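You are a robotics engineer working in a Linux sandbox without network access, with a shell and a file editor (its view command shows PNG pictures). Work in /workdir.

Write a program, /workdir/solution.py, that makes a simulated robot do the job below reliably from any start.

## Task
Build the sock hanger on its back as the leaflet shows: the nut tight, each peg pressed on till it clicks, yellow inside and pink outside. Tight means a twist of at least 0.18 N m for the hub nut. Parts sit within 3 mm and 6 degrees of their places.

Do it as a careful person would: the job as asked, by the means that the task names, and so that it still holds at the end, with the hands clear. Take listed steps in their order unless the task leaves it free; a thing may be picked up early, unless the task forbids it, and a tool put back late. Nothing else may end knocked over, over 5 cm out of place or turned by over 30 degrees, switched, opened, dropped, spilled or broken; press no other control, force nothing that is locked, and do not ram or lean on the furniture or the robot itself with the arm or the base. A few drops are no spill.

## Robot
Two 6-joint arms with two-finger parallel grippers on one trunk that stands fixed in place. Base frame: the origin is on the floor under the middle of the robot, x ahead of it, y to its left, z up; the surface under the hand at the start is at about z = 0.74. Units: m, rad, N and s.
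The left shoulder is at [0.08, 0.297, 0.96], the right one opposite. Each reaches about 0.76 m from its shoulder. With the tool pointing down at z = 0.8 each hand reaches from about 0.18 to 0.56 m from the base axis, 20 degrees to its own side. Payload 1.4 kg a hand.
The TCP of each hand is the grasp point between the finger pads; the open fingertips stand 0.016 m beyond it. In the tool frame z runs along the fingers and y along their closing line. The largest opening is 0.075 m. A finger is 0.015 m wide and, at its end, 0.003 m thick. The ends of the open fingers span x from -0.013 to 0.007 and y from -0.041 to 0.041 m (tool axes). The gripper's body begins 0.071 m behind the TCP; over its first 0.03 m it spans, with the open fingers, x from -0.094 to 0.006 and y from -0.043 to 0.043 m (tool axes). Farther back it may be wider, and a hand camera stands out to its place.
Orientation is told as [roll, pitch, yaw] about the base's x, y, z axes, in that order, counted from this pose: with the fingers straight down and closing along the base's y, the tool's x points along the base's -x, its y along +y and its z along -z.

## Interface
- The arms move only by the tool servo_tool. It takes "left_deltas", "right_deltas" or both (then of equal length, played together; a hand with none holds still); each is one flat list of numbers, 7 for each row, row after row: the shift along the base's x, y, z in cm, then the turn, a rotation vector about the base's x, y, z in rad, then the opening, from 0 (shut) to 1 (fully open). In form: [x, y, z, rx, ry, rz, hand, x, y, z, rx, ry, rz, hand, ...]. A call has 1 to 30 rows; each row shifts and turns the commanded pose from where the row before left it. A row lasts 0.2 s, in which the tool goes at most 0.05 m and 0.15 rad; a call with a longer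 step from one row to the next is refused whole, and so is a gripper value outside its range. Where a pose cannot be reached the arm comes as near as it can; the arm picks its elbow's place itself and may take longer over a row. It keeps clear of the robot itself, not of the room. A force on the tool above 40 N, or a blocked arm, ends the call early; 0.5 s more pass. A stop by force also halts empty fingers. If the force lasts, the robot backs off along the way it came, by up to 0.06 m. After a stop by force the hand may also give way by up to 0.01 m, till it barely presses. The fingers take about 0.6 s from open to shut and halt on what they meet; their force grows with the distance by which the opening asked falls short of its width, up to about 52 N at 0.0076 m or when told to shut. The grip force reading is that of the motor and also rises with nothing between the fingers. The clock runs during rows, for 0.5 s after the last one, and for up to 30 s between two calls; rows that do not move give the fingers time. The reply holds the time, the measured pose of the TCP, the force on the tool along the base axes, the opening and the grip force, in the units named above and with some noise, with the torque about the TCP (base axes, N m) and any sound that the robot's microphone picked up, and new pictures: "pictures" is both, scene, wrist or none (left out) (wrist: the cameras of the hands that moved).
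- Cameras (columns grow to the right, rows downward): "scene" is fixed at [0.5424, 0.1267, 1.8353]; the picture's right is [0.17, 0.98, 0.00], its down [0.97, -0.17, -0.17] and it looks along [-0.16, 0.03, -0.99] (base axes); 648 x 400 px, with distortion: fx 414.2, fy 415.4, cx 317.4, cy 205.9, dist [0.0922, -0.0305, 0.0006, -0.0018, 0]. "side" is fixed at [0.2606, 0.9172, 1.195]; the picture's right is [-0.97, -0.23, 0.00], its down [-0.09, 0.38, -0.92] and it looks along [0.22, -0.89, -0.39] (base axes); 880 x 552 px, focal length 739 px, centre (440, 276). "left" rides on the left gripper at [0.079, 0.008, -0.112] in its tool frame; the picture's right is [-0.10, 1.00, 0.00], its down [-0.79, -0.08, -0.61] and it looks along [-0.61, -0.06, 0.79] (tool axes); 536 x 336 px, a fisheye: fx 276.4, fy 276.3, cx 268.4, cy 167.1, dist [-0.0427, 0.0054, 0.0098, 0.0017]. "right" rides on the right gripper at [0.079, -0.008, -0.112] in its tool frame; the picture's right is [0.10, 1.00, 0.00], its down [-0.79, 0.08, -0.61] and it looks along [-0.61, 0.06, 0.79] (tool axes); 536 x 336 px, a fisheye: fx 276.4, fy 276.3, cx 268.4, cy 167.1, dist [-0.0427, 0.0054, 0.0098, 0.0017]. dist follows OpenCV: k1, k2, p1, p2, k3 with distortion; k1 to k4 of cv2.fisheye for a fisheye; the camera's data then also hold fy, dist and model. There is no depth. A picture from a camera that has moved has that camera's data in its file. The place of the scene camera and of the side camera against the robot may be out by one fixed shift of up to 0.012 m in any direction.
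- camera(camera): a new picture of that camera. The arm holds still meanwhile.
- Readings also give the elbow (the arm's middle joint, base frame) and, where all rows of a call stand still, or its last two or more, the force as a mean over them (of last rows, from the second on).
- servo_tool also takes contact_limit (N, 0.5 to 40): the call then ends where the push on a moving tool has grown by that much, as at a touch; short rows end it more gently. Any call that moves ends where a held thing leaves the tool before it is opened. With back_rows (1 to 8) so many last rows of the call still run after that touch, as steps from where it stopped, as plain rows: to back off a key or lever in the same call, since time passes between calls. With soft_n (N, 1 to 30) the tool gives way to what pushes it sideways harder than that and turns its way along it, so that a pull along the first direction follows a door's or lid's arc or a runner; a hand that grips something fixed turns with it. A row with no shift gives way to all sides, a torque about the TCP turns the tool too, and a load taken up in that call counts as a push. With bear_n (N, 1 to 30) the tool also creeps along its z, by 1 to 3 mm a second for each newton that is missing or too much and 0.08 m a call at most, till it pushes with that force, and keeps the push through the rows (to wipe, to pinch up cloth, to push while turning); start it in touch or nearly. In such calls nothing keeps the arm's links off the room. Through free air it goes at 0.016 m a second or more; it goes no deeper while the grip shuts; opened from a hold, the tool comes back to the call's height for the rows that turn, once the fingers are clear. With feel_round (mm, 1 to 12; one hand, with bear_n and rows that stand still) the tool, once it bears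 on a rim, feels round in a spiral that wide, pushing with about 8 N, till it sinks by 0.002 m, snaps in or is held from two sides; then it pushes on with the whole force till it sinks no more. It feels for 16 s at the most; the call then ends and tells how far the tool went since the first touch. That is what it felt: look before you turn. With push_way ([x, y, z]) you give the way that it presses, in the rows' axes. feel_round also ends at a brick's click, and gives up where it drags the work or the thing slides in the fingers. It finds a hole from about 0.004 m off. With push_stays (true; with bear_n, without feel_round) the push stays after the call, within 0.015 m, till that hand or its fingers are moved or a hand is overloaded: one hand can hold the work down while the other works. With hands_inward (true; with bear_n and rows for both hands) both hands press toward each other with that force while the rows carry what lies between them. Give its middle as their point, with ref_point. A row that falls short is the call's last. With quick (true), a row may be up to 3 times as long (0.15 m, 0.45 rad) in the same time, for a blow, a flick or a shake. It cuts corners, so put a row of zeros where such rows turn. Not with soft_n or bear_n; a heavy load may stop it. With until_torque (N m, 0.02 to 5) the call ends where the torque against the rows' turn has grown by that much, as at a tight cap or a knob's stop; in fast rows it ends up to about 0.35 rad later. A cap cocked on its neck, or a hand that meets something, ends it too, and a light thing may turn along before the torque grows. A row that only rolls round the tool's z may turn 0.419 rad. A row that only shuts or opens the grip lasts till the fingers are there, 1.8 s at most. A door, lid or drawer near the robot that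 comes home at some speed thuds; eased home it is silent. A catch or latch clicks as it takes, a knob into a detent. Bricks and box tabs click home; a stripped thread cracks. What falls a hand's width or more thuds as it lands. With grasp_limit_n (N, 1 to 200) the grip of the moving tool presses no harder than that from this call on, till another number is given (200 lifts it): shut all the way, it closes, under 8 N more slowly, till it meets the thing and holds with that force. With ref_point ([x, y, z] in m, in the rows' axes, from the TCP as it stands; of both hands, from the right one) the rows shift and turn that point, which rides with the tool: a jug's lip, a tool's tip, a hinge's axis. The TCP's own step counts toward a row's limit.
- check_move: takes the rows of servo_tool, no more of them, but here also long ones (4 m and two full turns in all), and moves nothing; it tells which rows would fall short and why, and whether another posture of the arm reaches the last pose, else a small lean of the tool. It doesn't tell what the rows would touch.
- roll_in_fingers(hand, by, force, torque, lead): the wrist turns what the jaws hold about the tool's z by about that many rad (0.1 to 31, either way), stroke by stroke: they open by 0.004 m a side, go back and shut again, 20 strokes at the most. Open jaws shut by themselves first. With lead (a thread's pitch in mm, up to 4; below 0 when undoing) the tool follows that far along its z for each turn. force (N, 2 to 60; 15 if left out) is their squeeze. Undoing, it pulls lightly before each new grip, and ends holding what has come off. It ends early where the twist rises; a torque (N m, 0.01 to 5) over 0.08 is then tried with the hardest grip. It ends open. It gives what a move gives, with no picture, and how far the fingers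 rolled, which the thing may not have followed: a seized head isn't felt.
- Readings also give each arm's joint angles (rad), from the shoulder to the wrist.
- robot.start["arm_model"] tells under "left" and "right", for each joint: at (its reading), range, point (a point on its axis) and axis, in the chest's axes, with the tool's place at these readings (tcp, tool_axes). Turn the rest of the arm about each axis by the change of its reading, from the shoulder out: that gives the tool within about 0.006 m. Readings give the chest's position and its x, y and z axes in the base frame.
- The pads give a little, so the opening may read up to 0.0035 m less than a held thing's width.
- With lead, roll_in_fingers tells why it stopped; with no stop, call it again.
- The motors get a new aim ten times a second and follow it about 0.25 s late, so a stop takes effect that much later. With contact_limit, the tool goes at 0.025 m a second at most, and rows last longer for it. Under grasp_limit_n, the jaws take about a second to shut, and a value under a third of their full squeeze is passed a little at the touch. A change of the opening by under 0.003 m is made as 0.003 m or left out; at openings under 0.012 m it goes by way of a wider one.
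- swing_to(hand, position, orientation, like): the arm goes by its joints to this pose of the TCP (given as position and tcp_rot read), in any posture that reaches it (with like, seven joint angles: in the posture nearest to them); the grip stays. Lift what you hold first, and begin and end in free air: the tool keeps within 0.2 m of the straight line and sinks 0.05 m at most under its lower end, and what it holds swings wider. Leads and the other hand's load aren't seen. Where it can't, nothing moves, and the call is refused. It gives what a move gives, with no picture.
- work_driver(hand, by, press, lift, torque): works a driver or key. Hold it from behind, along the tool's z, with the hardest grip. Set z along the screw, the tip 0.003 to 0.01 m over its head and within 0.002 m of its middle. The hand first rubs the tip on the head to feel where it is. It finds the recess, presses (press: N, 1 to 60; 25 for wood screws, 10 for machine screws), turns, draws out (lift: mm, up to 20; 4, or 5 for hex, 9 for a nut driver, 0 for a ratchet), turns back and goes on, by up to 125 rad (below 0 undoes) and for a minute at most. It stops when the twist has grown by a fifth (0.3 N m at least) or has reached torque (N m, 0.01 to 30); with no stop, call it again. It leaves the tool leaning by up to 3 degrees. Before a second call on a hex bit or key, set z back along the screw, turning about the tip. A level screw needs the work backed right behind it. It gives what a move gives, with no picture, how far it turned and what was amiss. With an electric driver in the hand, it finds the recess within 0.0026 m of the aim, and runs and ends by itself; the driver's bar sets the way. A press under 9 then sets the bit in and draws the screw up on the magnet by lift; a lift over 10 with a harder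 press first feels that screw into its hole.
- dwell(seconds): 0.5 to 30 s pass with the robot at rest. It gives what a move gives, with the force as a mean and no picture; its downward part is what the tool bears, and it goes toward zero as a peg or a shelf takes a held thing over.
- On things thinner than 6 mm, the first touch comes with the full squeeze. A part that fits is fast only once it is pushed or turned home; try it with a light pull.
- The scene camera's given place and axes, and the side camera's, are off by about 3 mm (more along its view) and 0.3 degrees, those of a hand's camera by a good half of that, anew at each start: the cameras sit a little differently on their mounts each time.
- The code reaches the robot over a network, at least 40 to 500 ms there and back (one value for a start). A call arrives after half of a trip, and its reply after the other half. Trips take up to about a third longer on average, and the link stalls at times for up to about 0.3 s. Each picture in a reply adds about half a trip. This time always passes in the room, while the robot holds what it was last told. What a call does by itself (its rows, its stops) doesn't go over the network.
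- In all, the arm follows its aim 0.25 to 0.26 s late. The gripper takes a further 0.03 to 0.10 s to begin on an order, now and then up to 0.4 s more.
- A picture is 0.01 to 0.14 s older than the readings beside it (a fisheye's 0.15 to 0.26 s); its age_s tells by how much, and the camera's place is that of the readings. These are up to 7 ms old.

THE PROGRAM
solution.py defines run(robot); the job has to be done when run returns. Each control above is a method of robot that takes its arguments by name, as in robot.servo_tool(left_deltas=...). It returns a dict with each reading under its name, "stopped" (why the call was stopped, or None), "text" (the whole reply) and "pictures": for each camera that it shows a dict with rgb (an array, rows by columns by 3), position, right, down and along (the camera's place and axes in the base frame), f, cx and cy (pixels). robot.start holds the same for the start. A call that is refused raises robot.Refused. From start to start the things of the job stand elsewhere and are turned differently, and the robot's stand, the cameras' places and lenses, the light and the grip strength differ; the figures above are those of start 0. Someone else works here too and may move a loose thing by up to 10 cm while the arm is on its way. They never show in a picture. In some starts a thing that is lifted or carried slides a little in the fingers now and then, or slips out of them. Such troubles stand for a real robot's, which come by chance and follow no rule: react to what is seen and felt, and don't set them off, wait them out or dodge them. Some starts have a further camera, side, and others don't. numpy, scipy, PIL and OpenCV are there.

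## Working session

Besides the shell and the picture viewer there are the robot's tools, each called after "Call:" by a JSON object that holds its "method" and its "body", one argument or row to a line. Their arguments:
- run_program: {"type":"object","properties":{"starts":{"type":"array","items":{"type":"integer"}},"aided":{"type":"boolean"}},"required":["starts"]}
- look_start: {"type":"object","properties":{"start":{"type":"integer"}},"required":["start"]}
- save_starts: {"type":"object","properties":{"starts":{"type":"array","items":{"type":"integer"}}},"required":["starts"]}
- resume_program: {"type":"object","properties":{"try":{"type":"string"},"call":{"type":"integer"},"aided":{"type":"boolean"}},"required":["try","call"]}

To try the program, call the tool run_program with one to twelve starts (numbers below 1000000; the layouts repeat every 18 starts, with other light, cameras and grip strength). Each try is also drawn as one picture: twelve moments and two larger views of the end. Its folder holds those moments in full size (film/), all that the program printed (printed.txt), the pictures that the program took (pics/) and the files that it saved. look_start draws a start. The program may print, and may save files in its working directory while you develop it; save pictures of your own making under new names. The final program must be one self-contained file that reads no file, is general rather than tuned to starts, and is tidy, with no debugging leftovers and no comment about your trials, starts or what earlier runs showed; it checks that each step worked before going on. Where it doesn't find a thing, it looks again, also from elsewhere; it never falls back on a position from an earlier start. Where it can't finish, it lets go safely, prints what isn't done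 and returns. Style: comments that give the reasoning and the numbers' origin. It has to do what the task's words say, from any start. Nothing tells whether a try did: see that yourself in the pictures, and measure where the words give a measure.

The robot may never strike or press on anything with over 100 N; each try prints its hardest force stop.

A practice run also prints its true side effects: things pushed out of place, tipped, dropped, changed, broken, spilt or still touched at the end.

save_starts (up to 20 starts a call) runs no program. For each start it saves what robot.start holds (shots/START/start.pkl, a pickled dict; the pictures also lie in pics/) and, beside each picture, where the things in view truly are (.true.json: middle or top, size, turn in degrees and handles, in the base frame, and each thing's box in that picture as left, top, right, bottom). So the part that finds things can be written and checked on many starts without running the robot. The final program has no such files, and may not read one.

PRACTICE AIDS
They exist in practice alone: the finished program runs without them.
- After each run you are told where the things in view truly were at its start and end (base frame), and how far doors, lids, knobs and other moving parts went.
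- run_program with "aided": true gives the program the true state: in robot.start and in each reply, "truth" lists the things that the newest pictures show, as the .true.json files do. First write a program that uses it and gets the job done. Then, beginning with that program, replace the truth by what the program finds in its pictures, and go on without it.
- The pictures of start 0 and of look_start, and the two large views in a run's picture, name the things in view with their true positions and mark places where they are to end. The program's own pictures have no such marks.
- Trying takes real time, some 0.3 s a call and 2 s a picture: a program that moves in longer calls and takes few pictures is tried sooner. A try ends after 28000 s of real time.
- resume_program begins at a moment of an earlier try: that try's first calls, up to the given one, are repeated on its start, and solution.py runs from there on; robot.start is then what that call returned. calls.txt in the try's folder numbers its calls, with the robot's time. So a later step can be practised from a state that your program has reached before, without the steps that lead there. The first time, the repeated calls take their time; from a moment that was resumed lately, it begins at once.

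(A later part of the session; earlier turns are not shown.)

View /workdir/v/m1.png

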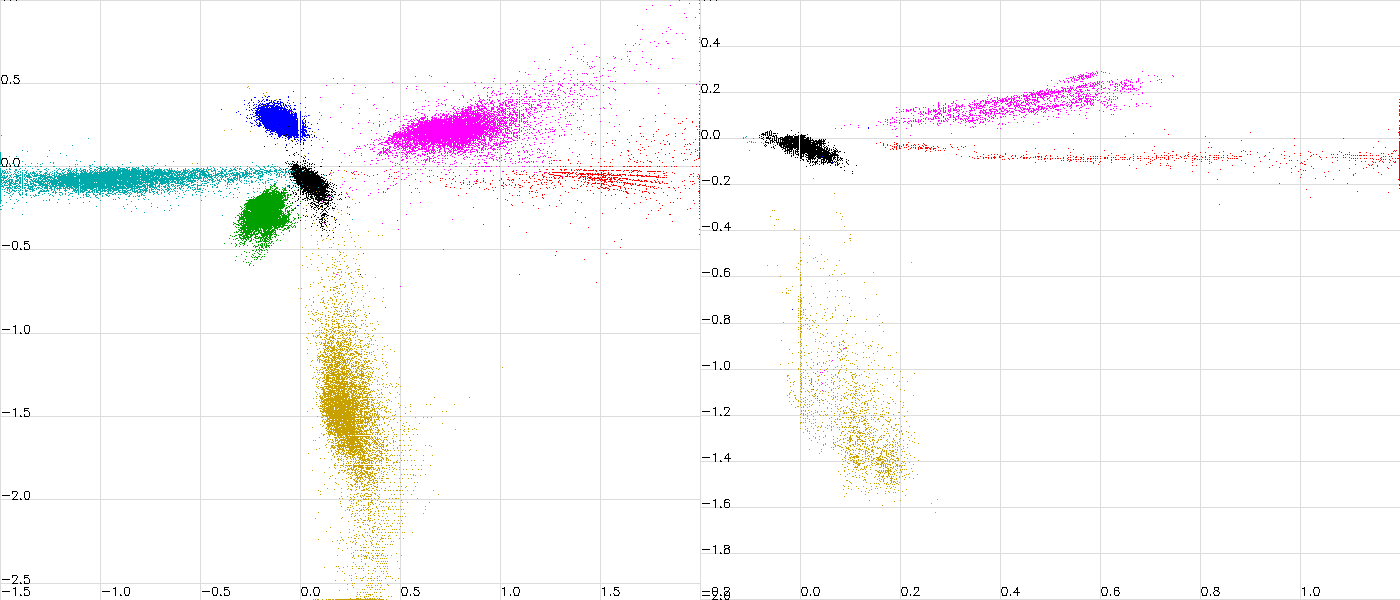

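```bash
cd /workdir; wc -l src/*.py; ls dev; cat src/a_geometry.py src/b_models.py
```

```text
   165 src/a_geometry.py
   184 src/b_models.py
   249 src/c_vision.py
   226 src/d_state.py
   406 src/e_world.py
   179 src/f_plan.py
   203 src/g_skills.py
   500 src/h_job.py
  2112 total
base0.py
build.py
calib0.py
calib1.py
calib2.py
calib3.py
cam.py
ed.py
errfit.py
errfit2.py
exp_fine.py
exp_survey.py
fake.py
hand1.py
kin.py
lib.py
main1.py
main2.py
main3.py
mont.py
ortho.py
par.sh
parts.py
pegfit.py
rec.py
sets.pkl
sets1.pkl
sets2.pkl
sets3.pkl
shp.py
t.py
t_arm.py
t_arms.py
t_col.py
t_col2.py
t_frames.py
t_ov.py
t_peg.py
t_plan.py
t_rel.py
t_slide.py
t_survey.py
t_truth.py
t_v.py
tr.sh
tt.sh
z.py
"""Builds the sock hanger: hub, four arms, hook, clamp disc, nut, four yellow and four pink pegs.

The arms read their own pose some degrees wrong, so nothing is done blind. Solid models of the
parts are fitted to the edges in the hand cameras' pictures, and one Kalman filter holds the
parts' poses together with each arm's errors. A planner with the arms' kinematics and a height
map of the table picks hand, grip and path. Each step is looked at before the next one begins.

Lengths are in m and angles in rad; only the parts' models are written in mm.
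"""
from collections import defaultdict

import cv2
import numpy as np
from scipy.linalg import block_diag
from scipy.optimize import linear_sum_assignment
from scipy.spatial import cKDTree
from scipy.spatial.transform import Rotation

MM = 1e-3
DEG = np.pi / 180
X, Y, Z = np.eye(3)
DOWN = np.diag([-1., 1., -1.])  # the tool's axes where it reads roll = pitch = yaw = 0


# ---------------------------------------------------------------------------------- geometry
# A pose is a 4 x 4 matrix; most helpers also take stacks of them. A twist is a small motion
# (shift, rotation vector) of a body, told at a given point.

def unit(v):
    return v / (np.linalg.norm(v, axis=-1, keepdims=True) + 1e-12)


def ramp(x, zero, one):
    return np.clip((x - zero) / (one - zero), 0, 1)


def wrap(angle):
    return (angle + np.pi) % (2 * np.pi) - np.pi


def rot(vector):
    vector = np.asarray(vector, float)
    matrices = Rotation.from_rotvec(vector.reshape(-1, 3)).as_matrix()
    return matrices.reshape(*vector.shape[:-1], 3, 3)


def rotvec(R):
    return Rotation.from_matrix(R.reshape(-1, 3, 3)).as_rotvec().reshape(R.shape[:-1])


def pose(p=(0, 0, 0), R=np.eye(3)):
    p = np.asarray(p, float)
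    T = np.zeros(np.broadcast_shapes(p.shape[:-1], R.shape[:-2]) + (4, 4))
    T[..., :3, :3], T[..., :3, 3], T[..., 3, 3] = R, p, 1
    return T


def turn(axis, angle):
    return pose(R=rot(np.multiply.outer(angle, axis)))


def inverse(T):
    R = np.swapaxes(T[..., :3, :3], -1, -2)
    return pose(-(R @ T[..., :3, 3:])[..., 0], R)


def carry(T, points):
    """One point, or a row of points, taken along by each pose."""
    if np.ndim(points) == 1:
        return T[..., :3, :3] @ points + T[..., :3, 3]
    return points @ np.swapaxes(T[..., :3, :3], -1, -2) + T[..., None, :3, 3]


def raised(T, height):
    return pose(np.multiply.outer(height, Z)) @ T


def heading(T):
    return np.arctan2(T[..., 1, 0], T[..., 0, 0])


def twisted(T, twist, at):
    R = rot(twist[3:])
    return pose(at + twist[:3] - R @ at, R) @ T


def twist_between(A, B, at):
    """The twist, told at a point of A, that takes A to B."""
    move = B @ inverse(A)
    return np.r_[carry(move, at) - at, rotvec(move[:3, :3])]


def lever(told_at, wanted_at):
    """The matrix that tells a twist at another point."""
    L = np.eye(6)
    L[:3, 3:] = np.cross(wanted_at - told_at, np.eye(3))
    return L


def twist_axes(R):
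    """The matrix that takes a twist from the axes R to those that R is told in."""
    return np.kron(np.eye(2), R)


def spread(shift, angle):
    """Covariance of a twist, from standard deviations in mm and degrees (one or three of each)."""
    return np.diag(np.r_[np.ones(3) * shift * MM, np.ones(3) * angle * DEG] ** 2)


class Linkage:
    """One arm's joints: a slewing base, three parallel pitch joints, a side swing and a roll."""
    USED = [0, 1, 3, 4, 5, 6]  # the third of the seven readings is a joint that this arm lacks
    LEAST_BEND = 0.3           # a straighter elbow can hardly move the tool in or out

    def __init__(self, model, chest):
        self.at, self.range, axes, points = (
            np.array(model[key])[self.USED] for key in ('at', 'range', 'axis', 'point'))
        self.axes, self.points = unit(axes), points + chest
        self.base = self.points[0]
        self.tool = pose(np.add(model['tcp'], chest), rot(rotvec(np.array(model['tool_axes']).T)))
        # The pitch joints work in an upright plane, in which a point is: outward + 1j * up.
        self.out = np.cross(self.axes[1], Z)
        wrist = self.points[5] + self.axes[5] * ((self.points[4] - self.points[5]) @ self.axes[5])
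        self.wrist = carry(inverse(self.tool), wrist)
        chain = np.vstack([self.points[1:4], wrist]) - self.base
        chain = chain @ self.out + 1j * chain[:, 2]
        self.shoulder, self.links = chain[0], np.diff(chain)
        # The two arms are mirror images, so some joints count the other way round.
        self.sense = np.sign([self.axes[0] @ Z, 1, 1, 1, self.axes[4] @ self.out,
                              self.axes[5] @ self.tool[:3, 2]])

    def forward(self, q, with_axes=False):
        T, axes, points = np.eye(4), [], []
        for i, (axis, point) in enumerate(zip(self.axes, self.points)):
            axes.append(T[..., :3, :3] @ axis)
            points.append(carry(T, point))
            T = T @ pose(point) @ turn(axis, q[..., i] - self.at[i]) @ pose(-point)
        return (T @ self.tool, axes, points) if with_axes else T @ self.tool

    def solve(self, T, offsets):
        """Joint readings for the poses, or the nearest within range, and the room left in rad."""
        wrist = carry(T, self.wrist) - self.base
        out = unit(wrist * [1, 1, 0])
        up, up0 = -T[..., :3, 2], -self.tool[:3, 2]
        pitch = np.angle(((up * out).sum(-1) + 1j * up[..., 2]) / (up0 @ self.out + 1j * up0[2]))
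        swing = np.arcsin(up0 @ self.axes[1]) - np.arcsin((up * np.cross(Z, out)).sum(-1))
        span = (wrist * out).sum(-1) + 1j * wrist[..., 2] - self.shoulder
        span = span - self.links[2] * np.exp(1j * pitch)
        a, b = np.abs(self.links[:2])
        cosine = (np.abs(span) ** 2 - a * a - b * b) / (2 * a * b)
        straightest = np.cos(self.LEAST_BEND + offsets[2])
        bend = np.arccos(np.clip(cosine, -1, straightest))
        upper = np.angle(span * (a + b * np.exp(1j * bend)) / self.links[0])
        fore = upper - bend - np.angle(self.links[1] / self.links[0])
        # The roll shows in where the side swing's axis points in the tool's frame.
        axis = (self.axes[4] @ self.out + 1j * self.axes[4][2]) * np.exp(1j * pitch)
        axis = np.einsum('...i,...ij', axis.real[..., None] * out + axis.imag[..., None] * Z,
                         T[..., :3, :2]) @ [1, 1j]
        roll = np.angle((self.axes[4] @ self.tool[:3, :2] @ [1, 1j]) / axis)
        slew = np.angle((out @ [1, 1j, 0]) / (self.out @ [1, 1j, 0]))
        change = np.stack([slew, -upper, upper - fore, fore - pitch, swing, roll], -1)
        q = wrap(self.at + self.sense * change - offsets)
        room = np.minimum(q - self.range[:, 0], self.range[:, 1] - q).min(-1)
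        room = np.minimum(room, 2 * (straightest - cosine))
        return np.clip(q, self.range[:, 0] + 0.01, self.range[:, 1] - 0.01), room


# ------------------------------------------------------------------------------------ models

class Solid:
    """Convex pieces (each a pair of outlines, in mm), with points along their outer edges."""

    def __init__(self, pieces, holes=(), spacing=1.5):
        self.pieces = [np.vstack(piece) * MM for piece in pieces]
        self.holes = [(np.array([x, 0, z]) * MM, radius * MM, facing * Z)
                      for x, z, radius, facing in holes]
        self.corners = np.vstack(self.pieces)
        self.middle = (self.corners.min(0) + self.corners.max(0)) / 2
        squares = (self.corners - self.middle) ** 2
        self.radius = np.sqrt(squares.sum(1).max())
        self.levers = np.sqrt((squares.sum(1)[:, None] - squares).max(0))  # about its three axes
        normals, offsets, edges = [], [], []
        for piece in self.pieces:
            low, high = np.split(piece, 2)
            low1, high1 = np.roll(low, -1, 0), np.roll(high, -1, 0)
            n = unit(1e6 * np.vstack([np.cross(high1 - low, high - low1),
                                      np.cross(low, low1).sum(0), np.cross(high, high1).sum(0)]))
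            on = np.vstack([(low + low1 + high + high1) / 4, low.mean(0), high.mean(0)])
            n *= np.sign(((on - piece.mean(0)) * n).sum(1))[:, None]
            normals.append(n)
            offsets.append((n * on).sum(1))
            for i in range(len(low)):
                edges += [(low[i], low1[i], n[i], n[-2]), (high[i], high1[i], n[i], n[-1]),
                          (low[i], high[i], n[i], n[(i - 1) % len(low)])]
        self.first = np.cumsum([0] + [len(n) for n in normals[:-1]])
        self.normals, self.offsets = np.vstack(normals), np.concatenate(offsets)
        self._sample_edges(*map(np.array, zip(*edges)), spacing * MM)

    def _sample_edges(self, a, b, n1, n2, spacing):
        counts = np.maximum(1, np.round(np.linalg.norm(b - a, axis=1) / spacing)).astype(int)
        k = np.repeat(np.arange(len(a)), counts)
        share = np.concatenate([(np.arange(n) + 0.5) / n for n in counts])
        points, along, n1, n2 = a[k] + (b - a)[k] * share[:, None], unit(b - a)[k], n1[k], n2[k]
        # Where pieces join, an edge is buried, or is a crease between one face and the other piece.
        e, across = 0.2 * MM, unit(n1 - n2)
        covered1 = self.holds(points + e * (across + 0.2 * n1))
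        covered2 = self.holds(points + e * (0.2 * n2 - across))
        covered = self.holds(points + e * (n1 + n2))
        crease = covered & (covered1 != covered2)
        n1 = np.where((crease & covered1)[:, None], -n1, n1)
        n2 = np.where((crease & covered2)[:, None], -n2, n2)
        keep = crease | ~(covered1 | covered2 | covered)
        rows = [np.stack([points, along, n1, n2], 1)[keep]]
        convex = [~crease[keep]]
        for centre, radius, facing in self.holes:
            out, normal = ring(1, 0, 14), np.tile(facing, (14, 1))
            rows.append(np.stack([centre + radius * out, np.cross(normal, out), normal,
                                  normal - 0.01 * out], 1))
            convex.append(np.zeros(14, bool))
        self.points, self.along, self.n1, self.n2 = np.swapaxes(np.vstack(rows), 0, 1)
        self.convex = np.concatenate(convex)
        self.sharp = ((self.n1 * self.n2).sum(1) < 0.6) | ~self.convex

    def holds(self, points):
        beyond = points @ self.normals.T - self.offsets
        return (np.maximum.reduceat(beyond, self.first, 1) < 0).any(1)

    def blocks(self, starts, end):
        """Whether the lines from each start to the end pass through the solid."""
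        a = (starts @ self.normals.T - self.offsets).astype(np.float32)
        b = (end @ self.normals.T - self.offsets).astype(np.float32)
        cut = a / (a - b + 1e-12)
        enters = np.maximum.reduceat(np.where(a > 0, np.where(b > 0, 2, cut), 0), self.first, 1)
        leaves = np.minimum.reduceat(np.where(b > 0, cut, 1), self.first, 1)
        return (enters < leaves).any(1)

    def skin(self, spacing):
        """Points all over the surface, about that many mm apart."""
        points = []
        for piece in self.pieces:
            low, high = np.split(piece, 2)
            rings = [np.tile(low.mean(0), (len(low), 1)), low, high,
                     np.tile(high.mean(0), (len(low), 1))]
            for a, b in zip(rings, rings[1:]):
                for outline in np.linspace(a, b, int(np.abs(b - a).max() / spacing / MM * 2) + 2):
                    sides = np.roll(outline, -1, 0) - outline
                    shares = np.linspace(0, 1, int(np.abs(sides).max() / spacing / MM * 2) + 2)
                    points.append((outline + shares[:, None, None] * sides).reshape(-1, 3))
        points = np.vstack(points)
        points = points[np.argsort(-np.linalg.norm(points - self.middle, axis=1))]
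        return points[np.unique(np.round(points / spacing / MM), axis=0, return_index=True)[1]]


def ring(radius, z, n, x=0):
    angles = np.arange(n) * 2 * np.pi / n
    return np.c_[x + radius * np.cos(angles), radius * np.sin(angles), np.full(n, z)]


def cylinder(radius, z0, z1, n, x=0):
    return ring(radius, z0, n, x), ring(radius, z1, n, x)


def oblong(x0, x1, y0, y1, z):
    return np.array([(x0, y0, z), (x1, y0, z), (x1, y1, z), (x0, y1, z)], float)


def block(x0, x1, half_width, z0, z1):
    return tuple(oblong(x0, x1, -half_width, half_width, z) for z in (z0, z1))


def swung(piece, degrees):
    return tuple(carry(turn(Z, degrees * DEG), outline) for outline in piece)


# The parts' sizes were measured in close pictures from the hand cameras. Each model stands on
# z = 0, the way up that the part is built in, with the hole or stud that locates it at x = 0.
PIN_CIRCLE = 27.0            # radius of the hub's five pins
ARM_SLOTS = (45, 135, 225, 315)  # degrees from the hook's slot
STUDS = dict(yellow=68.2, pink=124.3)  # along an arm, from its hole
BAR_TOP = 16.1
HEAD_TOP = 16.6


def hub_model():
    pieces = [cylinder(43.5, 0, 3.8, 48), cylinder(8, 3.8, 15.3, 24), cylinder(3, 15.3, 38.5, 12)]
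    pieces += [swung(cylinder(3, 3.8, 15.2, 12, PIN_CIRCLE), a) for a in (0, *ARM_SLOTS)]
    slots = (0, *ARM_SLOTS, 360)
    for a, b in zip(slots, slots[1:]):  # the rim is straight blocks between the slots
        joints = np.linspace(a + 10.4, b - 10.4, 3 + (b - a) // 90)
        half = (joints[1] - joints[0]) / 2
        pieces += [swung(block(37.6, 42.5, 41 * np.tan(half * DEG), 3.8, 15.6), angle)
                   for angle in joints[:-1] + half]
    return Solid(pieces)


def bar_model(length, extras):
    """An arm or the hook: a bar whose head, with the hole, is cut back to lie over the hub."""
    pieces = [block(-6.8, 19, 6.35, 5.4, HEAD_TOP), block(19, length, 6.35, 0, BAR_TOP)]
    return Solid(pieces + extras, [(0, HEAD_TOP, 3.3, 1), (0, 5.4, 3.3, -1)])


def on_bow(degrees):
    """A pose on the ground below the hook's bow, with x along the bow."""
    return pose(66.2 * MM * X) @ turn(Z, (degrees + 90) * DEG) @ pose(-24.9 * MM * Y)


def hook_model():
    tube = (ring(5.5, 0, 12)[:, [2, 0, 1]] + 5.6 * Z) * MM
    cuts = list(carry(on_bow(np.linspace(-181, 79, 12)), tube) / MM)
    return bar_model(43.6, list(zip(cuts, cuts[1:])))


def peg_model():
    def slab(*outline):
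        return tuple(np.insert(np.array(outline), 1, y, 1) for y in (-5.4, 5.4))

    leg = slab((3.5, 12), (9.3, 12), (7.3, 36), (0.7, 36))
    jaws = slab((7.3, 36), (5.2, 62), (0.6, 67), (-0.6, 67), (-5.2, 62), (-7.3, 36))
    return Solid([cylinder(5.9, 0, 9.4, 16), block(-9.3, 9.3, 5.4, 9.4, 12),
                  leg, swung(leg, 180), jaws])


def finger_pieces(side, opening, margin=0):
    """One finger: (z, back edge's x, thickness) from tip to root; its front edge is at x = 7."""
    cuts = [(16, -7, 3), (-10, -27, 7), (-45, -58, 22), (-66, -94, 23)]
    cuts = [oblong(x - margin, 7 + margin, opening / 2 - margin, opening / 2 + thick + margin, z)
            * [1, side, 1] for z, x, thick in cuts]
    return list(zip(cuts, cuts[1:]))


SOLIDS = dict(
    hub=hub_model(),
    arm=bar_model(135.2, [cylinder(2.4, BAR_TOP, 24, 12, x) for x in STUDS.values()]),
    hook=hook_model(),
    disc=Solid([cylinder(36, 0, 3, 48), cylinder(14.7, 3, 13, 32)],
               [(0, 13, 3.2, 1), (0, 0, 3.2, -1)]),
    nut=Solid([cylinder(8, 0, 2, 24), cylinder(12.8, 2, 14, 32)],
              [(0, 14, 3.2, 1), (0, 0, 3.2, -1)]),
    peg=peg_model(),
    mat=Solid([block(-137, 137, 407, -0.1, 0)], spacing=6))

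MAT_TOP = 0.747    # what the parts stand on; the filter ties both arms' heights to it
TABLE_TOP = 0.740
MAT_HALF = np.array([0.140, 0.410])  # the mat's board; its cloth is 3 mm smaller all round
CLOTH = 2 * MM     # the cloth's pile hides this much of whatever stands on it

CELL = 2 * MM  # of the maps of the table
GRID = np.stack(np.meshgrid(np.arange(0, 0.95, CELL), np.arange(-0.75, 0.75, CELL), TABLE_TOP,
                            indexing='ij'), -1)[:, :, 0]
```

```bash
cd /workdir; cat src/c_vision.py
```

```text
# ------------------------------------------------------------------------------------ vision

def colour_maps(rgb):
    """For each colour that matters, how surely each pixel has it (0 to 1).

    The ratios of red and blue to green hardly change with shade or exposure.
    """
    light = np.log(cv2.GaussianBlur(rgb.astype(np.float32), (0, 0), 0.7) + 6)
    u, v, top = light[..., 0] - light[..., 1], light[..., 2] - light[..., 1], light.max(2)
    lit = ramp(top, np.log(26), np.log(40))
    purple = v / np.maximum(u, 0.1)
    maps = dict(
        teal=ramp(u, -0.28, -0.5) * ramp(v, 0.3, 0.15) * ramp(v - u, 0.2, 0.4) * lit,
        yellow=ramp(v, -0.7, -1.0) * ramp(u, 0.0, 0.1) * ramp(u, 0.7, 0.55) * lit,
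        pink=ramp(u, 0.25, 0.45) * ramp(purple, 0.08, 0.2) * lit,
        red=ramp(u, 0.6, 0.9) * ramp(purple, 0.2, 0.1) * ramp(v, -0.45, -0.3) * lit,
        white=(ramp(u, -0.12, -0.05) * ramp(u, 0.3, 0.2) * ramp(v, -0.4, -0.28)
               * ramp(v, 0.25, 0.12) * ramp(top, np.log(60), np.log(95))),
        blue=ramp(v, 0.1, 0.25) * ramp(u, 0.2, 0.05) * ramp(u + v, -0.3, -0.1),
        green=ramp(u, -0.05, -0.12) * ramp(v, -0.05, -0.12) * ramp(v - u, 0.3, 0.15))
    maps['ground'] = np.maximum(maps['blue'], maps['green'])
    return {name: values.astype(np.float32) for name, values in maps.items()}


def look_up(image, pixels):
    """The image's values between pixels; cv2.remap takes only maps of modest width."""
    flat = pixels.reshape(-1, 2).astype(np.float32)
    padded = np.pad(flat, ((0, 1024 - len(flat) % 1024), (0, 0))).reshape(-1, 1024, 2)
    values = cv2.remap(image, padded, None, cv2.INTER_LINEAR, borderMode=cv2.BORDER_REPLICATE)
    return values.reshape(-1, *image.shape[2:])[:len(flat)].reshape(
        *pixels.shape[:-1], *image.shape[2:])


class View:
    """A picture with its lens and, in T, the best guess at its camera's pose."""

    def __init__(self, picture):
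        self.rgb = picture['rgb'].astype(np.float32)
        self.colours = colour_maps(self.rgb)
        self.size = np.array(self.rgb.shape[1::-1])
        self.pixels = np.dstack(np.meshgrid(*map(np.arange, self.size)))
        self.f = np.array([picture['f'], picture.get('fy', picture['f'])])
        self.centre = np.array([picture['cx'], picture['cy']])
        self.dist = picture.get('dist', np.zeros(5))
        self.fisheye = picture.get('model') == 'fisheye'
        axes = np.c_[picture['right'], picture['down'], picture['along']]
        self.T = self.given = pose(picture['position'], rot(rotvec(axes)))

    def _lens(self, flat):
        """Where the lens puts a ray; rays are told by their angle for a fisheye, else by slope."""
        k, r2 = self.dist, (flat ** 2).sum(-1, keepdims=True)
        if self.fisheye:
            return flat * (1 + r2 * (k[0] + r2 * (k[1] + r2 * (k[2] + r2 * k[3]))))
        skew = np.array([k[3], k[2]])
        radial = 1 + r2 * (k[0] + r2 * (k[1] + r2 * k[4]))
        return flat * (radial + 2 * (flat @ skew)[..., None]) + r2 * skew

    def project(self, points):
        p = (points - self.T[:3, 3]) @ self.T[:3, :3]
        r = np.linalg.norm(p[..., :2], axis=-1, keepdims=True) + 1e-12
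        scale = np.arctan2(r, p[..., 2:]) / r if self.fisheye else 1 / p[..., 2:]
        return self._lens(p[..., :2] * scale) * self.f + self.centre

    def at_height(self, pixels, z):
        """Where the pixels' rays come down to a height; rays that don't are taken far away."""
        flat = wanted = (pixels - self.centre) / self.f
        for _ in range(8):
            flat = flat + 0.8 * (wanted - self._lens(flat))
        r = np.linalg.norm(flat, axis=-1, keepdims=True) + 1e-12
        angle = r if self.fisheye else np.arctan(r)
        rays = np.concatenate([flat / r * np.sin(angle), np.cos(angle)], -1) @ self.T[:3, :3].T
        return self.T[:3, 3] + rays * (z - self.T[2, 3]) / np.minimum(rays[..., 2:], -1e-3)

    def shows(self, pixels):
        inside = ((pixels > 4) & (pixels < self.size - 5)).all(-1)
        if self.fisheye:  # its corners are dark
            inside &= np.linalg.norm(pixels - self.centre, axis=-1) < 0.52 * self.size[0]
        return inside

    def distance(self, points):
        return np.linalg.norm(points - self.T[:3, 3], axis=-1)

    def blobs(self, colour, where):
        mask = np.uint8(where & (self.colours[colour] > 0.5))
        count, labels = cv2.connectedComponents(
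            cv2.morphologyEx(mask, cv2.MORPH_OPEN, np.ones((3, 3))))
        return [labels == k for k in range(1, count)]

    def silhouette(self, solid, T, mask=None, corner=(0, 0)):
        mask = np.zeros(self.size[::-1], np.uint8) if mask is None else mask
        pixels = (self.project(carry(T, solid.corners)) - corner) * 8
        for piece in np.split(pixels, np.cumsum([len(p) for p in solid.pieces[:-1]])):
            cv2.fillConvexPoly(mask, cv2.convexHull(np.int32(piece)), 1, shift=3)
        return mask


class Edges:
    """The points of a solid's edges that a view should show, and how they move with the solid."""

    def __init__(self, view, solid, T, blockers):
        eye = carry(inverse(T), view.T[:3, 3])
        sight = unit(eye - solid.points)
        f1, f2 = (solid.n1 * sight).sum(1), (solid.n2 * sight).sum(1)
        contour = ((f1 > 0) != (f2 > 0)) & solid.convex
        k = np.flatnonzero(contour | (solid.sharp & (f1 > 0.1) & (f2 > 0.1)))
        bulge = unit(solid.n1[k] + solid.n2[k])
        out = unit(np.cross(solid.along[k], sight[k]))
        out *= np.where((out * bulge).sum(1) < 0, -1, 1)[:, None]
        starts = solid.points[k] + 0.2 * MM * bulge + 0.3 * MM * sight[k]
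        seen = ~solid.blocks(starts, eye)
        k, out, starts = k[seen], out[seen], carry(T, starts[seen])
        # On the outline the part's colour ends; other edges have the part on both sides.
        outline = contour[k] & ~solid.blocks(solid.points[k] + MM * out - 0.2 * sight[k], eye)
        points, out = carry(T, solid.points[k]), out @ T[:3, :3].T
        sunk = (points[:, 2] < MAT_TOP + CLOTH) & (solid is not SOLIDS['mat'])
        pixels = view.project(points)
        seen = view.shows(pixels)
        for other, at in blockers:
            back = inverse(at)
            seen[seen] = ~other.blocks(carry(back, starts[seen]), carry(back, view.T[:3, 3]))
        self.whole = outline.sum()
        points, out, along = points[seen], out[seen], solid.along[k[seen]] @ T[:3, :3].T
        self.pixels, self.outline, self.sunk = pixels[seen], outline[seen], sunk[seen]
        self.along = unit(view.project(points + 0.1 * MM * along) - self.pixels)
        moved = (view.project(points + 0.1 * MM * out) - self.pixels) / (0.1 * MM)
        moved -= self.along * (moved * self.along).sum(1, keepdims=True)
        self.out = unit(moved)
        gain = out * np.linalg.norm(moved, axis=1, keepdims=True)
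        self.jacobian = np.c_[gain, np.cross(points - carry(T, solid.middle), gain)]
        # A bar's few end points say as much as the many along its sides.
        self.rarity = 1 / (4 + ((self.out @ self.out[self.outline].T) ** 2).sum(1))

    def across(self, offsets, part=slice(None)):
        return self.pixels[part, None] + offsets[..., None] * self.out[part, None]

    def find(self, view, colour, reach):
        """For each point, how many pixels farther out the picture has an edge, and how clear."""
        steps = np.arange(-reach - 2, reach + 2.01, 0.5)
        lines = self.across(steps)
        rgb = sum(look_up(view.rgb, lines + k * self.along[:, None]) for k in (-0.8, 0, 0.8)) / 3
        slope, ends = np.zeros((2, *rgb.shape[:2]))
        slope[:, 2:-2] = np.linalg.norm(rgb[:, 4:] - rgb[:, :-4], axis=2) / 2
        own = look_up(view.colours[colour], lines)
        ends[:, 4:-4] = own[:, :-8] * (1 - own[:, 8:])
        peak = (slope >= np.roll(slope, 1, 1)) & (slope > np.roll(slope, -1, 1))
        merit = np.sqrt(slope) * peak * np.where(self.outline[:, None], 0.25 + ends, 1)
        merit *= np.exp(-0.8 * (steps / reach) ** 2) * (np.abs(steps) <= reach)
        rows, best = np.arange(len(merit)), np.clip(merit.argmax(1), 3, len(steps) - 4)
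        a, b, c = (slope[rows, best + k] for k in (-1, 0, 1))
        found = steps[best] + np.clip(0.25 * (a - c) / np.minimum(a - 2 * b + c, -1e-6), -1, 1)
        # Blur makes the brighter side look up to half a pixel wider than it is.
        inner, outer = (rgb[rows, best + k] @ [0.3, 0.59, 0.11] for k in (-3, 3))
        found -= 0.5 * (inner - outer) / (inner + outer + 1)
        clear = ramp(b, 3, 14) * (merit[rows, best] > 0)
        return found, clear * np.where(self.outline, 0.3 + 0.7 * ends[rows, best], 0.8)


def scattered(rounds, count, size):
    """Trial steps for a random search: from none to long, each in only some of the directions."""
    random, shape = np.random.default_rng(0), (rounds, count, size)
    return random.normal(size=shape) * (random.random(shape) < 0.6) * np.linspace(0, 1.5, count)[:, None]


class Fit:
    """A solid's pose fitted to one view, starting from a guess with the given covariance.

    T            the pose found
    seen         the share of the outline that lies in view
    support      the share of that outline which the picture bears out
    score        edges borne out less edges missed, to choose between look-alike poses
    information  and pull: what the picture says about the twist from the guess, for the filter
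    """
    LEAST_POINTS = 12
    NOISE = 0.8  # pixels
    SWELL = 0.4  # pixels
    TRIALS = scattered(3, 500, 6)

    def __init__(self, view, solid, colour, guess, covariance, blockers):
        self.T, self.seen, self.support, self.score, self.good = guess, 0, 0, -np.inf, False
        self.information, self.pull = np.zeros((6, 6)), np.zeros(6)
        middle, twist = carry(guess, solid.middle), np.zeros(6)
        edges = Edges(view, solid, guess, blockers)
        if edges.outline.sum() < self.LEAST_POINTS:
            return
        doubt = np.sqrt(np.average((edges.jacobian @ covariance * edges.jacobian).sum(1),
                                   weights=edges.rarity))
        if doubt > 2:
            twist = self._rough(view.colours[colour], edges, covariance, doubt)
        for reach in [r for r in (14, 8, 5) if r < 2 * doubt] + [3, 2]:
            edges = Edges(view, solid, twisted(guess, twist, middle), blockers)
            if edges.outline.sum() < self.LEAST_POINTS:
                return
            found, clear = edges.find(view, colour, reach)
            J, outline, step, misses = edges.jacobian, edges.outline, np.zeros(6), found
            for _ in range(4):  # least squares, heeding ever less the points that disagree
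                weight = clear * np.where(edges.sunk, 0.1, 1) / self.NOISE ** 2
                weight /= 1 + (misses / (reach / 3)) ** 2
                # The whole outline may look too wide or too narrow, which says nothing of distance.
                share = weight * outline / (weight @ outline + self.SWELL ** -2)
                heeded = weight[:, None] * (J - np.outer(outline, share @ J))
                self.information = J.T @ heeded
                self.pull = self.information @ twist + found @ heeded
                step = covariance @ np.linalg.solve(
                    np.eye(6) + self.information @ covariance, self.pull) - twist
                misses = found - J @ step
                misses -= outline * np.clip(share @ misses, -1, 1)
            twist = twist + step
        slack = np.where(edges.sunk, 2.5, 1)
        match = clear * np.exp(-0.5 * (misses / slack) ** 2)
        self.T = twisted(guess, twist, middle)
        self.seen = edges.outline.sum() / edges.whole
        say = np.sqrt(edges.rarity)
        say /= say[edges.outline].mean()
        # Where the part lies in deep shade, no edge is to be expected.
        lit = 0.3 + ramp(look_up(view.rgb, edges.across(np.array([-1.5]))).max((1, 2)), 30, 70)
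        self.support = np.average(match, weights=say * lit * edges.outline)
        self.good = self.support > 0.42
        self.edges, self.twist = edges, twist
        self.score = (say * (match - 0.25))[~edges.sunk].sum()
        self.score += 60 * self._hole_contrast(view, solid)
        self.score *= 1 if self.T[2, 2] > 0.6 else 0.8  # most parts lie the right way up

    def _hole_contrast(self, view, solid):
        """How much darker the hole is than the face round it; a hole that isn't there counts against."""
        for centre, radius, facing in solid.holes:
            if facing @ unit(carry(inverse(self.T), view.T[:3, 3]) - centre) > 0.4:
                rings = centre + np.array([0.45, 1.55])[:, None, None] * ring(radius, 0, 12)
                pixels = view.project(carry(self.T, rings))
                if view.shows(pixels).all():
                    hole, face = np.median(look_up(view.rgb, pixels).max(2), axis=1)
                    return ramp(hole / (face + 1), 0.95, 0.6) - 0.5
        return 0

    def _rough(self, own, edges, covariance, doubt):
        """Of many likely twists, the one whose outline best parts the colour from the rest."""
        values, vectors = np.linalg.eigh(covariance)
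        scale = np.sqrt(np.maximum(values, 0))[:, None] * vectors.T
        shares = np.cumsum(edges.rarity * edges.outline)
        some = np.searchsorted(shares, np.linspace(0.005, 0.995, 80) * shares[-1])
        best = np.zeros(6)
        for trials, gap in zip(self.TRIALS, 1.5 + doubt / np.array([5, 7, 12])):
            shifts = edges.jacobian[some] @ ((best + trials) @ scale).T
            blurred = cv2.GaussianBlur(own, (0, 0), gap / 2)
            contrast = (look_up(blurred, edges.across(shifts - gap, some))
                        - look_up(blurred, edges.across(shifts + gap, some)))
            best = best + trials[np.argmax(contrast.mean(0) - 0.005 * ((best + trials) ** 2).sum(1))]
        return best @ scale
```

```bash
cd /workdir; cat src/d_state.py
```

```text
# ---------------------------------------------------------------------- what is known, and how well

class Mishap(Exception):
    """A step went otherwise than planned; whoever catches it looks afresh and tries again."""


class Filter:
    """One Kalman filter over the errors of all poses. Each owner keeps its own best guess."""

    def __init__(self):
        self.P, self.owners = np.zeros((0, 0)), []

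    def enrol(self, owner, covariance):
        self.P = block_diag(self.P, covariance)
        self.owners.append(owner)
        return slice(len(self.P) - len(covariance), len(self.P))

    def covariance(self, G):
        return G @ self.P @ G.T

    def correct(self, G, information, pull):
        """Takes in a measurement of G times the errors, given in information form."""
        PG = self.P @ G.T
        gain = PG @ np.linalg.inv(np.eye(len(G)) + information @ G @ PG)
        self.P = self.P - gain @ information @ PG.T
        self.P = (self.P + self.P.T) / 2
        step = gain @ pull
        for owner in self.owners:
            owner.absorb(step[owner.slot])

    def replace(self, slot, G, noise=0):
        """The errors in that slot become G times the present errors, plus fresh noise."""
        A = np.eye(len(self.P))
        A[slot] = G
        self.P = A @ self.P @ A.T
        self.P[slot, slot] += noise


class Part:
    """A part, with its pose T in the frame of its carrier: a hand, another part or the room."""

    def __init__(self, state, kind, colour):
        self.state, self.kind, self.colour, self.solid = state, kind, colour, SOLIDS[kind]
        self.sort, self.T, self.carrier = (kind, colour), None, None
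        self.seat = None   # its place on the carrier, once it is mounted
        self.clearest = 0  # how good the best view of it was, since it last moved
        self.spoilt = defaultdict(float)  # for each hand, extra costs of grips that have failed
        self.slot = state.enrol(self, np.zeros((6, 6)))

    def __str__(self):
        return f'{self.colour} {self.kind}'

    def frame(self):
        return self.carrier.where() if self.carrier else np.eye(4)

    def holder(self):
        """The hand that carries the part or the whole hanger with it, or None."""
        return self.carrier.holder() if isinstance(self.carrier, Part) else self.carrier

    def where(self):
        if self.T is None:
            raise Mishap(f'the {self} is no longer where it was')
        return self.frame() @ self.T

    def middle(self):
        return carry(self.where(), self.solid.middle)

    def jacobian(self, at):
        """How the part's twist at a point follows from the filter's errors."""
        G = self.carrier.jacobian(at) if self.carrier else np.zeros((6, len(self.state.P)))
        G[:, self.slot] += lever(self.middle(), at) @ twist_axes(self.frame()[:3, :3])
        return G

    def absorb(self, step):
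        if self.T is not None:
            self.T = twisted(self.T, step, carry(self.T, self.solid.middle))

    def put(self, T, covariance, carrier=None):
        """Starts afresh from this pose."""
        self.T, self.carrier = T, carrier
        self.state.replace(self.slot, 0, covariance)

    def give_to(self, carrier):
        """From now on the part moves with this carrier."""
        T, at = self.where(), self.middle()
        G = self.jacobian(at) - (carrier.jacobian(at) if carrier else 0)
        self.carrier = carrier
        self.T = inverse(self.frame()) @ T
        self.state.replace(self.slot, twist_axes(self.frame()[:3, :3].T) @ G)

    def loosen(self, covariance, about=None):
        """The part may have moved on its carrier; the covariance is in the carrier's axes."""
        L = np.eye(6) if about is None else lever(about, carry(self.T, self.solid.middle))
        self.state.P[self.slot, self.slot] += L @ covariance @ L.T

    def tie(self, T, covariance, about):
        """Takes in that the part must lie about so on its carrier."""
        G = np.zeros((6, len(self.state.P)))
        G[:, self.slot] = lever(carry(self.T, self.solid.middle), about)
        information = np.linalg.inv(covariance)
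        self.state.correct(G, information, information @ twist_between(self.T, T, about))


class Hand:
    """An arm: its readings, their errors as far as they are known, and its moves."""
    # The errors, in this order: the joints' zeros, the arm's stand, what these two leave
    # unexplained in the present posture, and the camera's seat on the gripper.
    JOINTS, STAND, LOCAL, SEAT = (slice(k, k + 6) for k in range(0, 24, 6))
    LOCAL_ERROR = spread(0.8, 0.2)
    FULL_OPENING = 0.075
    CAMERA = np.array([0.079, 0, -0.112])  # its place in the tool's frame

    def __init__(self, robot, name, state):
        self.robot, self.name, self.state = robot, name, state
        self.side = 1 if name == 'left' else -1
        self.linkage = Linkage(robot.start['arm_model'][name], robot.start['chest position'])
        self.errors = np.zeros(24)
        self.slot = state.enrol(self, block_diag(
            np.eye(6) * (2 * DEG) ** 2, spread(12, 0.5), self.LOCAL_ERROR, spread(1.8, 0.2)))
        self.q, self.opening = None, self.FULL_OPENING
        self.read(robot.start)
        # It waits at the side, out of the other arm's way and the scene camera's view. Its home,
        # high over the near edge of the table, is a way round anything on the table.
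        self.parked = pose([0.26, 0.58 * self.side, 1.0], rot(0.95 * self.side * Z) @ DOWN)
        self.home = self.solve(pose([0.3, 0.28 * self.side, 1.0], DOWN))[0]

    def read(self, reply):
        q = np.array(reply[self.name + '_joint angles'])[Linkage.USED]
        if self.q is not None:  # the local error is forgotten over about half a radian
            kept = np.exp(-np.linalg.norm(q - self.q) / 0.5)
            local = np.arange(len(self.state.P))[self.slot][self.LOCAL]
            slot = slice(local[0], local[-1] + 1)
            self.errors[self.LOCAL] *= kept
            self.state.replace(slot, kept * np.eye(len(self.state.P))[slot],
                               (1 - kept ** 2) * self.LOCAL_ERROR)
        R = Rotation.from_euler('xyz', reply[self.name + '_tcp_rot']).as_matrix() @ DOWN
        self.q, self.reading = q, pose(reply[self.name + '_position'], R)
        self.width = reply[self.name + '_width']
        self.force = np.array(reply.get(self.name + '_mean force',
                                        reply[self.name + '_wrist_force']))
        self._update()

    def absorb(self, step):
        self.errors += step
        self._update()

    def _update(self):
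        self.stand = twisted(np.eye(4), self.errors[self.STAND], self.linkage.base)
        T, self.axes, self.points = self.linkage.forward(self.q + self.errors[self.JOINTS], True)
        T = self.stand @ T @ inverse(self.linkage.forward(self.q)) @ self.reading
        self.T = twisted(T, self.errors[self.LOCAL], T[:3, 3])

    def where(self):
        return self.T

    def camera(self, view):
        seat = twisted(np.eye(4), self.errors[self.SEAT], np.zeros(3))
        return self.T @ inverse(self.reading) @ view.given @ seat

    def jacobian(self, at, view=None):
        """How the twist of the tool, or of the view's camera, follows from the filter's errors."""
        G = np.zeros((6, len(self.state.P)))
        own = G[:, self.slot]
        own[:, self.JOINTS] = np.c_[np.cross(self.axes, at - np.array(self.points)), self.axes].T
        own[:, self.STAND] = lever(self.linkage.base, at)
        own[:, self.LOCAL] = lever(self.T[:3, 3], at)
        if view:
            own[:, self.SEAT] = lever(view.T[:3, 3], at) @ twist_axes(view.T[:3, :3])
        return G

    def solve(self, T):
        """The joint readings that truly put the tool at these poses, and the room they leave."""
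        return self.linkage.solve(inverse(self.stand) @ T, self.errors[self.JOINTS])

    def tool_at(self, q):
        return self.stand @ self.linkage.forward(q + self.errors[self.JOINTS])

    def reading_for(self, T):
        T = twisted(T, -self.errors[self.LOCAL], T[:3, 3])
        q = self.solve(T)[0]
        return T @ inverse(self.tool_at(q)) @ self.linkage.forward(q)

    def play(self, steps, rest=0, **options):
        """Sends rows of (shift, turn) and then that many still ones."""
        steps = np.vstack([np.reshape(steps, (-1, 6)), np.zeros((max(rest, 1 - len(steps)), 6))])
        rows = np.c_[steps[:, :3] * 100, steps[:, 3:],
                     np.full(len(steps), self.opening / self.FULL_OPENING)]
        for chunk in np.array_split(rows, -(-len(rows) // 30)):
            reply = self.robot.servo_tool(**{self.name + '_deltas': chunk.ravel().tolist()},
                                          **options)
            self.read(reply)
            if reply['stopped']:
                break
        return reply

    def steps_to(self, T, pace):
        """Equal rows for the straight way to a true pose, at most that many m in each."""
        twist = twist_between(self.reading, self.reading_for(T), self.reading[:3, 3])
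        rows = int(max(np.linalg.norm(twist[:3]) / pace, np.linalg.norm(twist[3:]) / 0.1)) + 1
        return np.tile(twist / rows, (rows, 1))

    def steps_round(self, point, angle):
        """Rows that swing the tool about the true upright through a point, as far as it can go."""
        start = self.tool_at(self.q)
        point = carry(start @ inverse(self.T), point)
        turns = turn(Z, np.linspace(0, angle, int(abs(angle) / 0.135) + 2))
        way = pose(point) @ turns @ pose(-point) @ start
        q, room = self.solve(way)
        room = np.minimum(room, self.solve(raised(way, 0.04))[1])  # it has to get away upward
        T = self.linkage.forward(q[:1 + (np.minimum.accumulate(room[1:]) > 0.01).sum()])
        return np.array([twist_between(a, b, a[:3, 3]) for a, b in zip(T, T[1:])])

    def steps_along(self, *paths):
        """Rows along closely sampled paths of the joints, within the limits for one row."""
        steps, last = [], self.linkage.forward(self.q)
        for path in paths:
            for k, T in enumerate(self.linkage.forward(path)):
                twist = twist_between(last, T, last[:3, 3])
                share = max(np.linalg.norm(twist[:3]) / 0.03, np.linalg.norm(twist[3:]) / 0.11)
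                if share > (1 if k < len(path) - 1 else 0.1):
                    rows = int(share / 1.3) + 1
                    steps += [twist / rows] * rows
                    last = T
        return np.array(steps)
```

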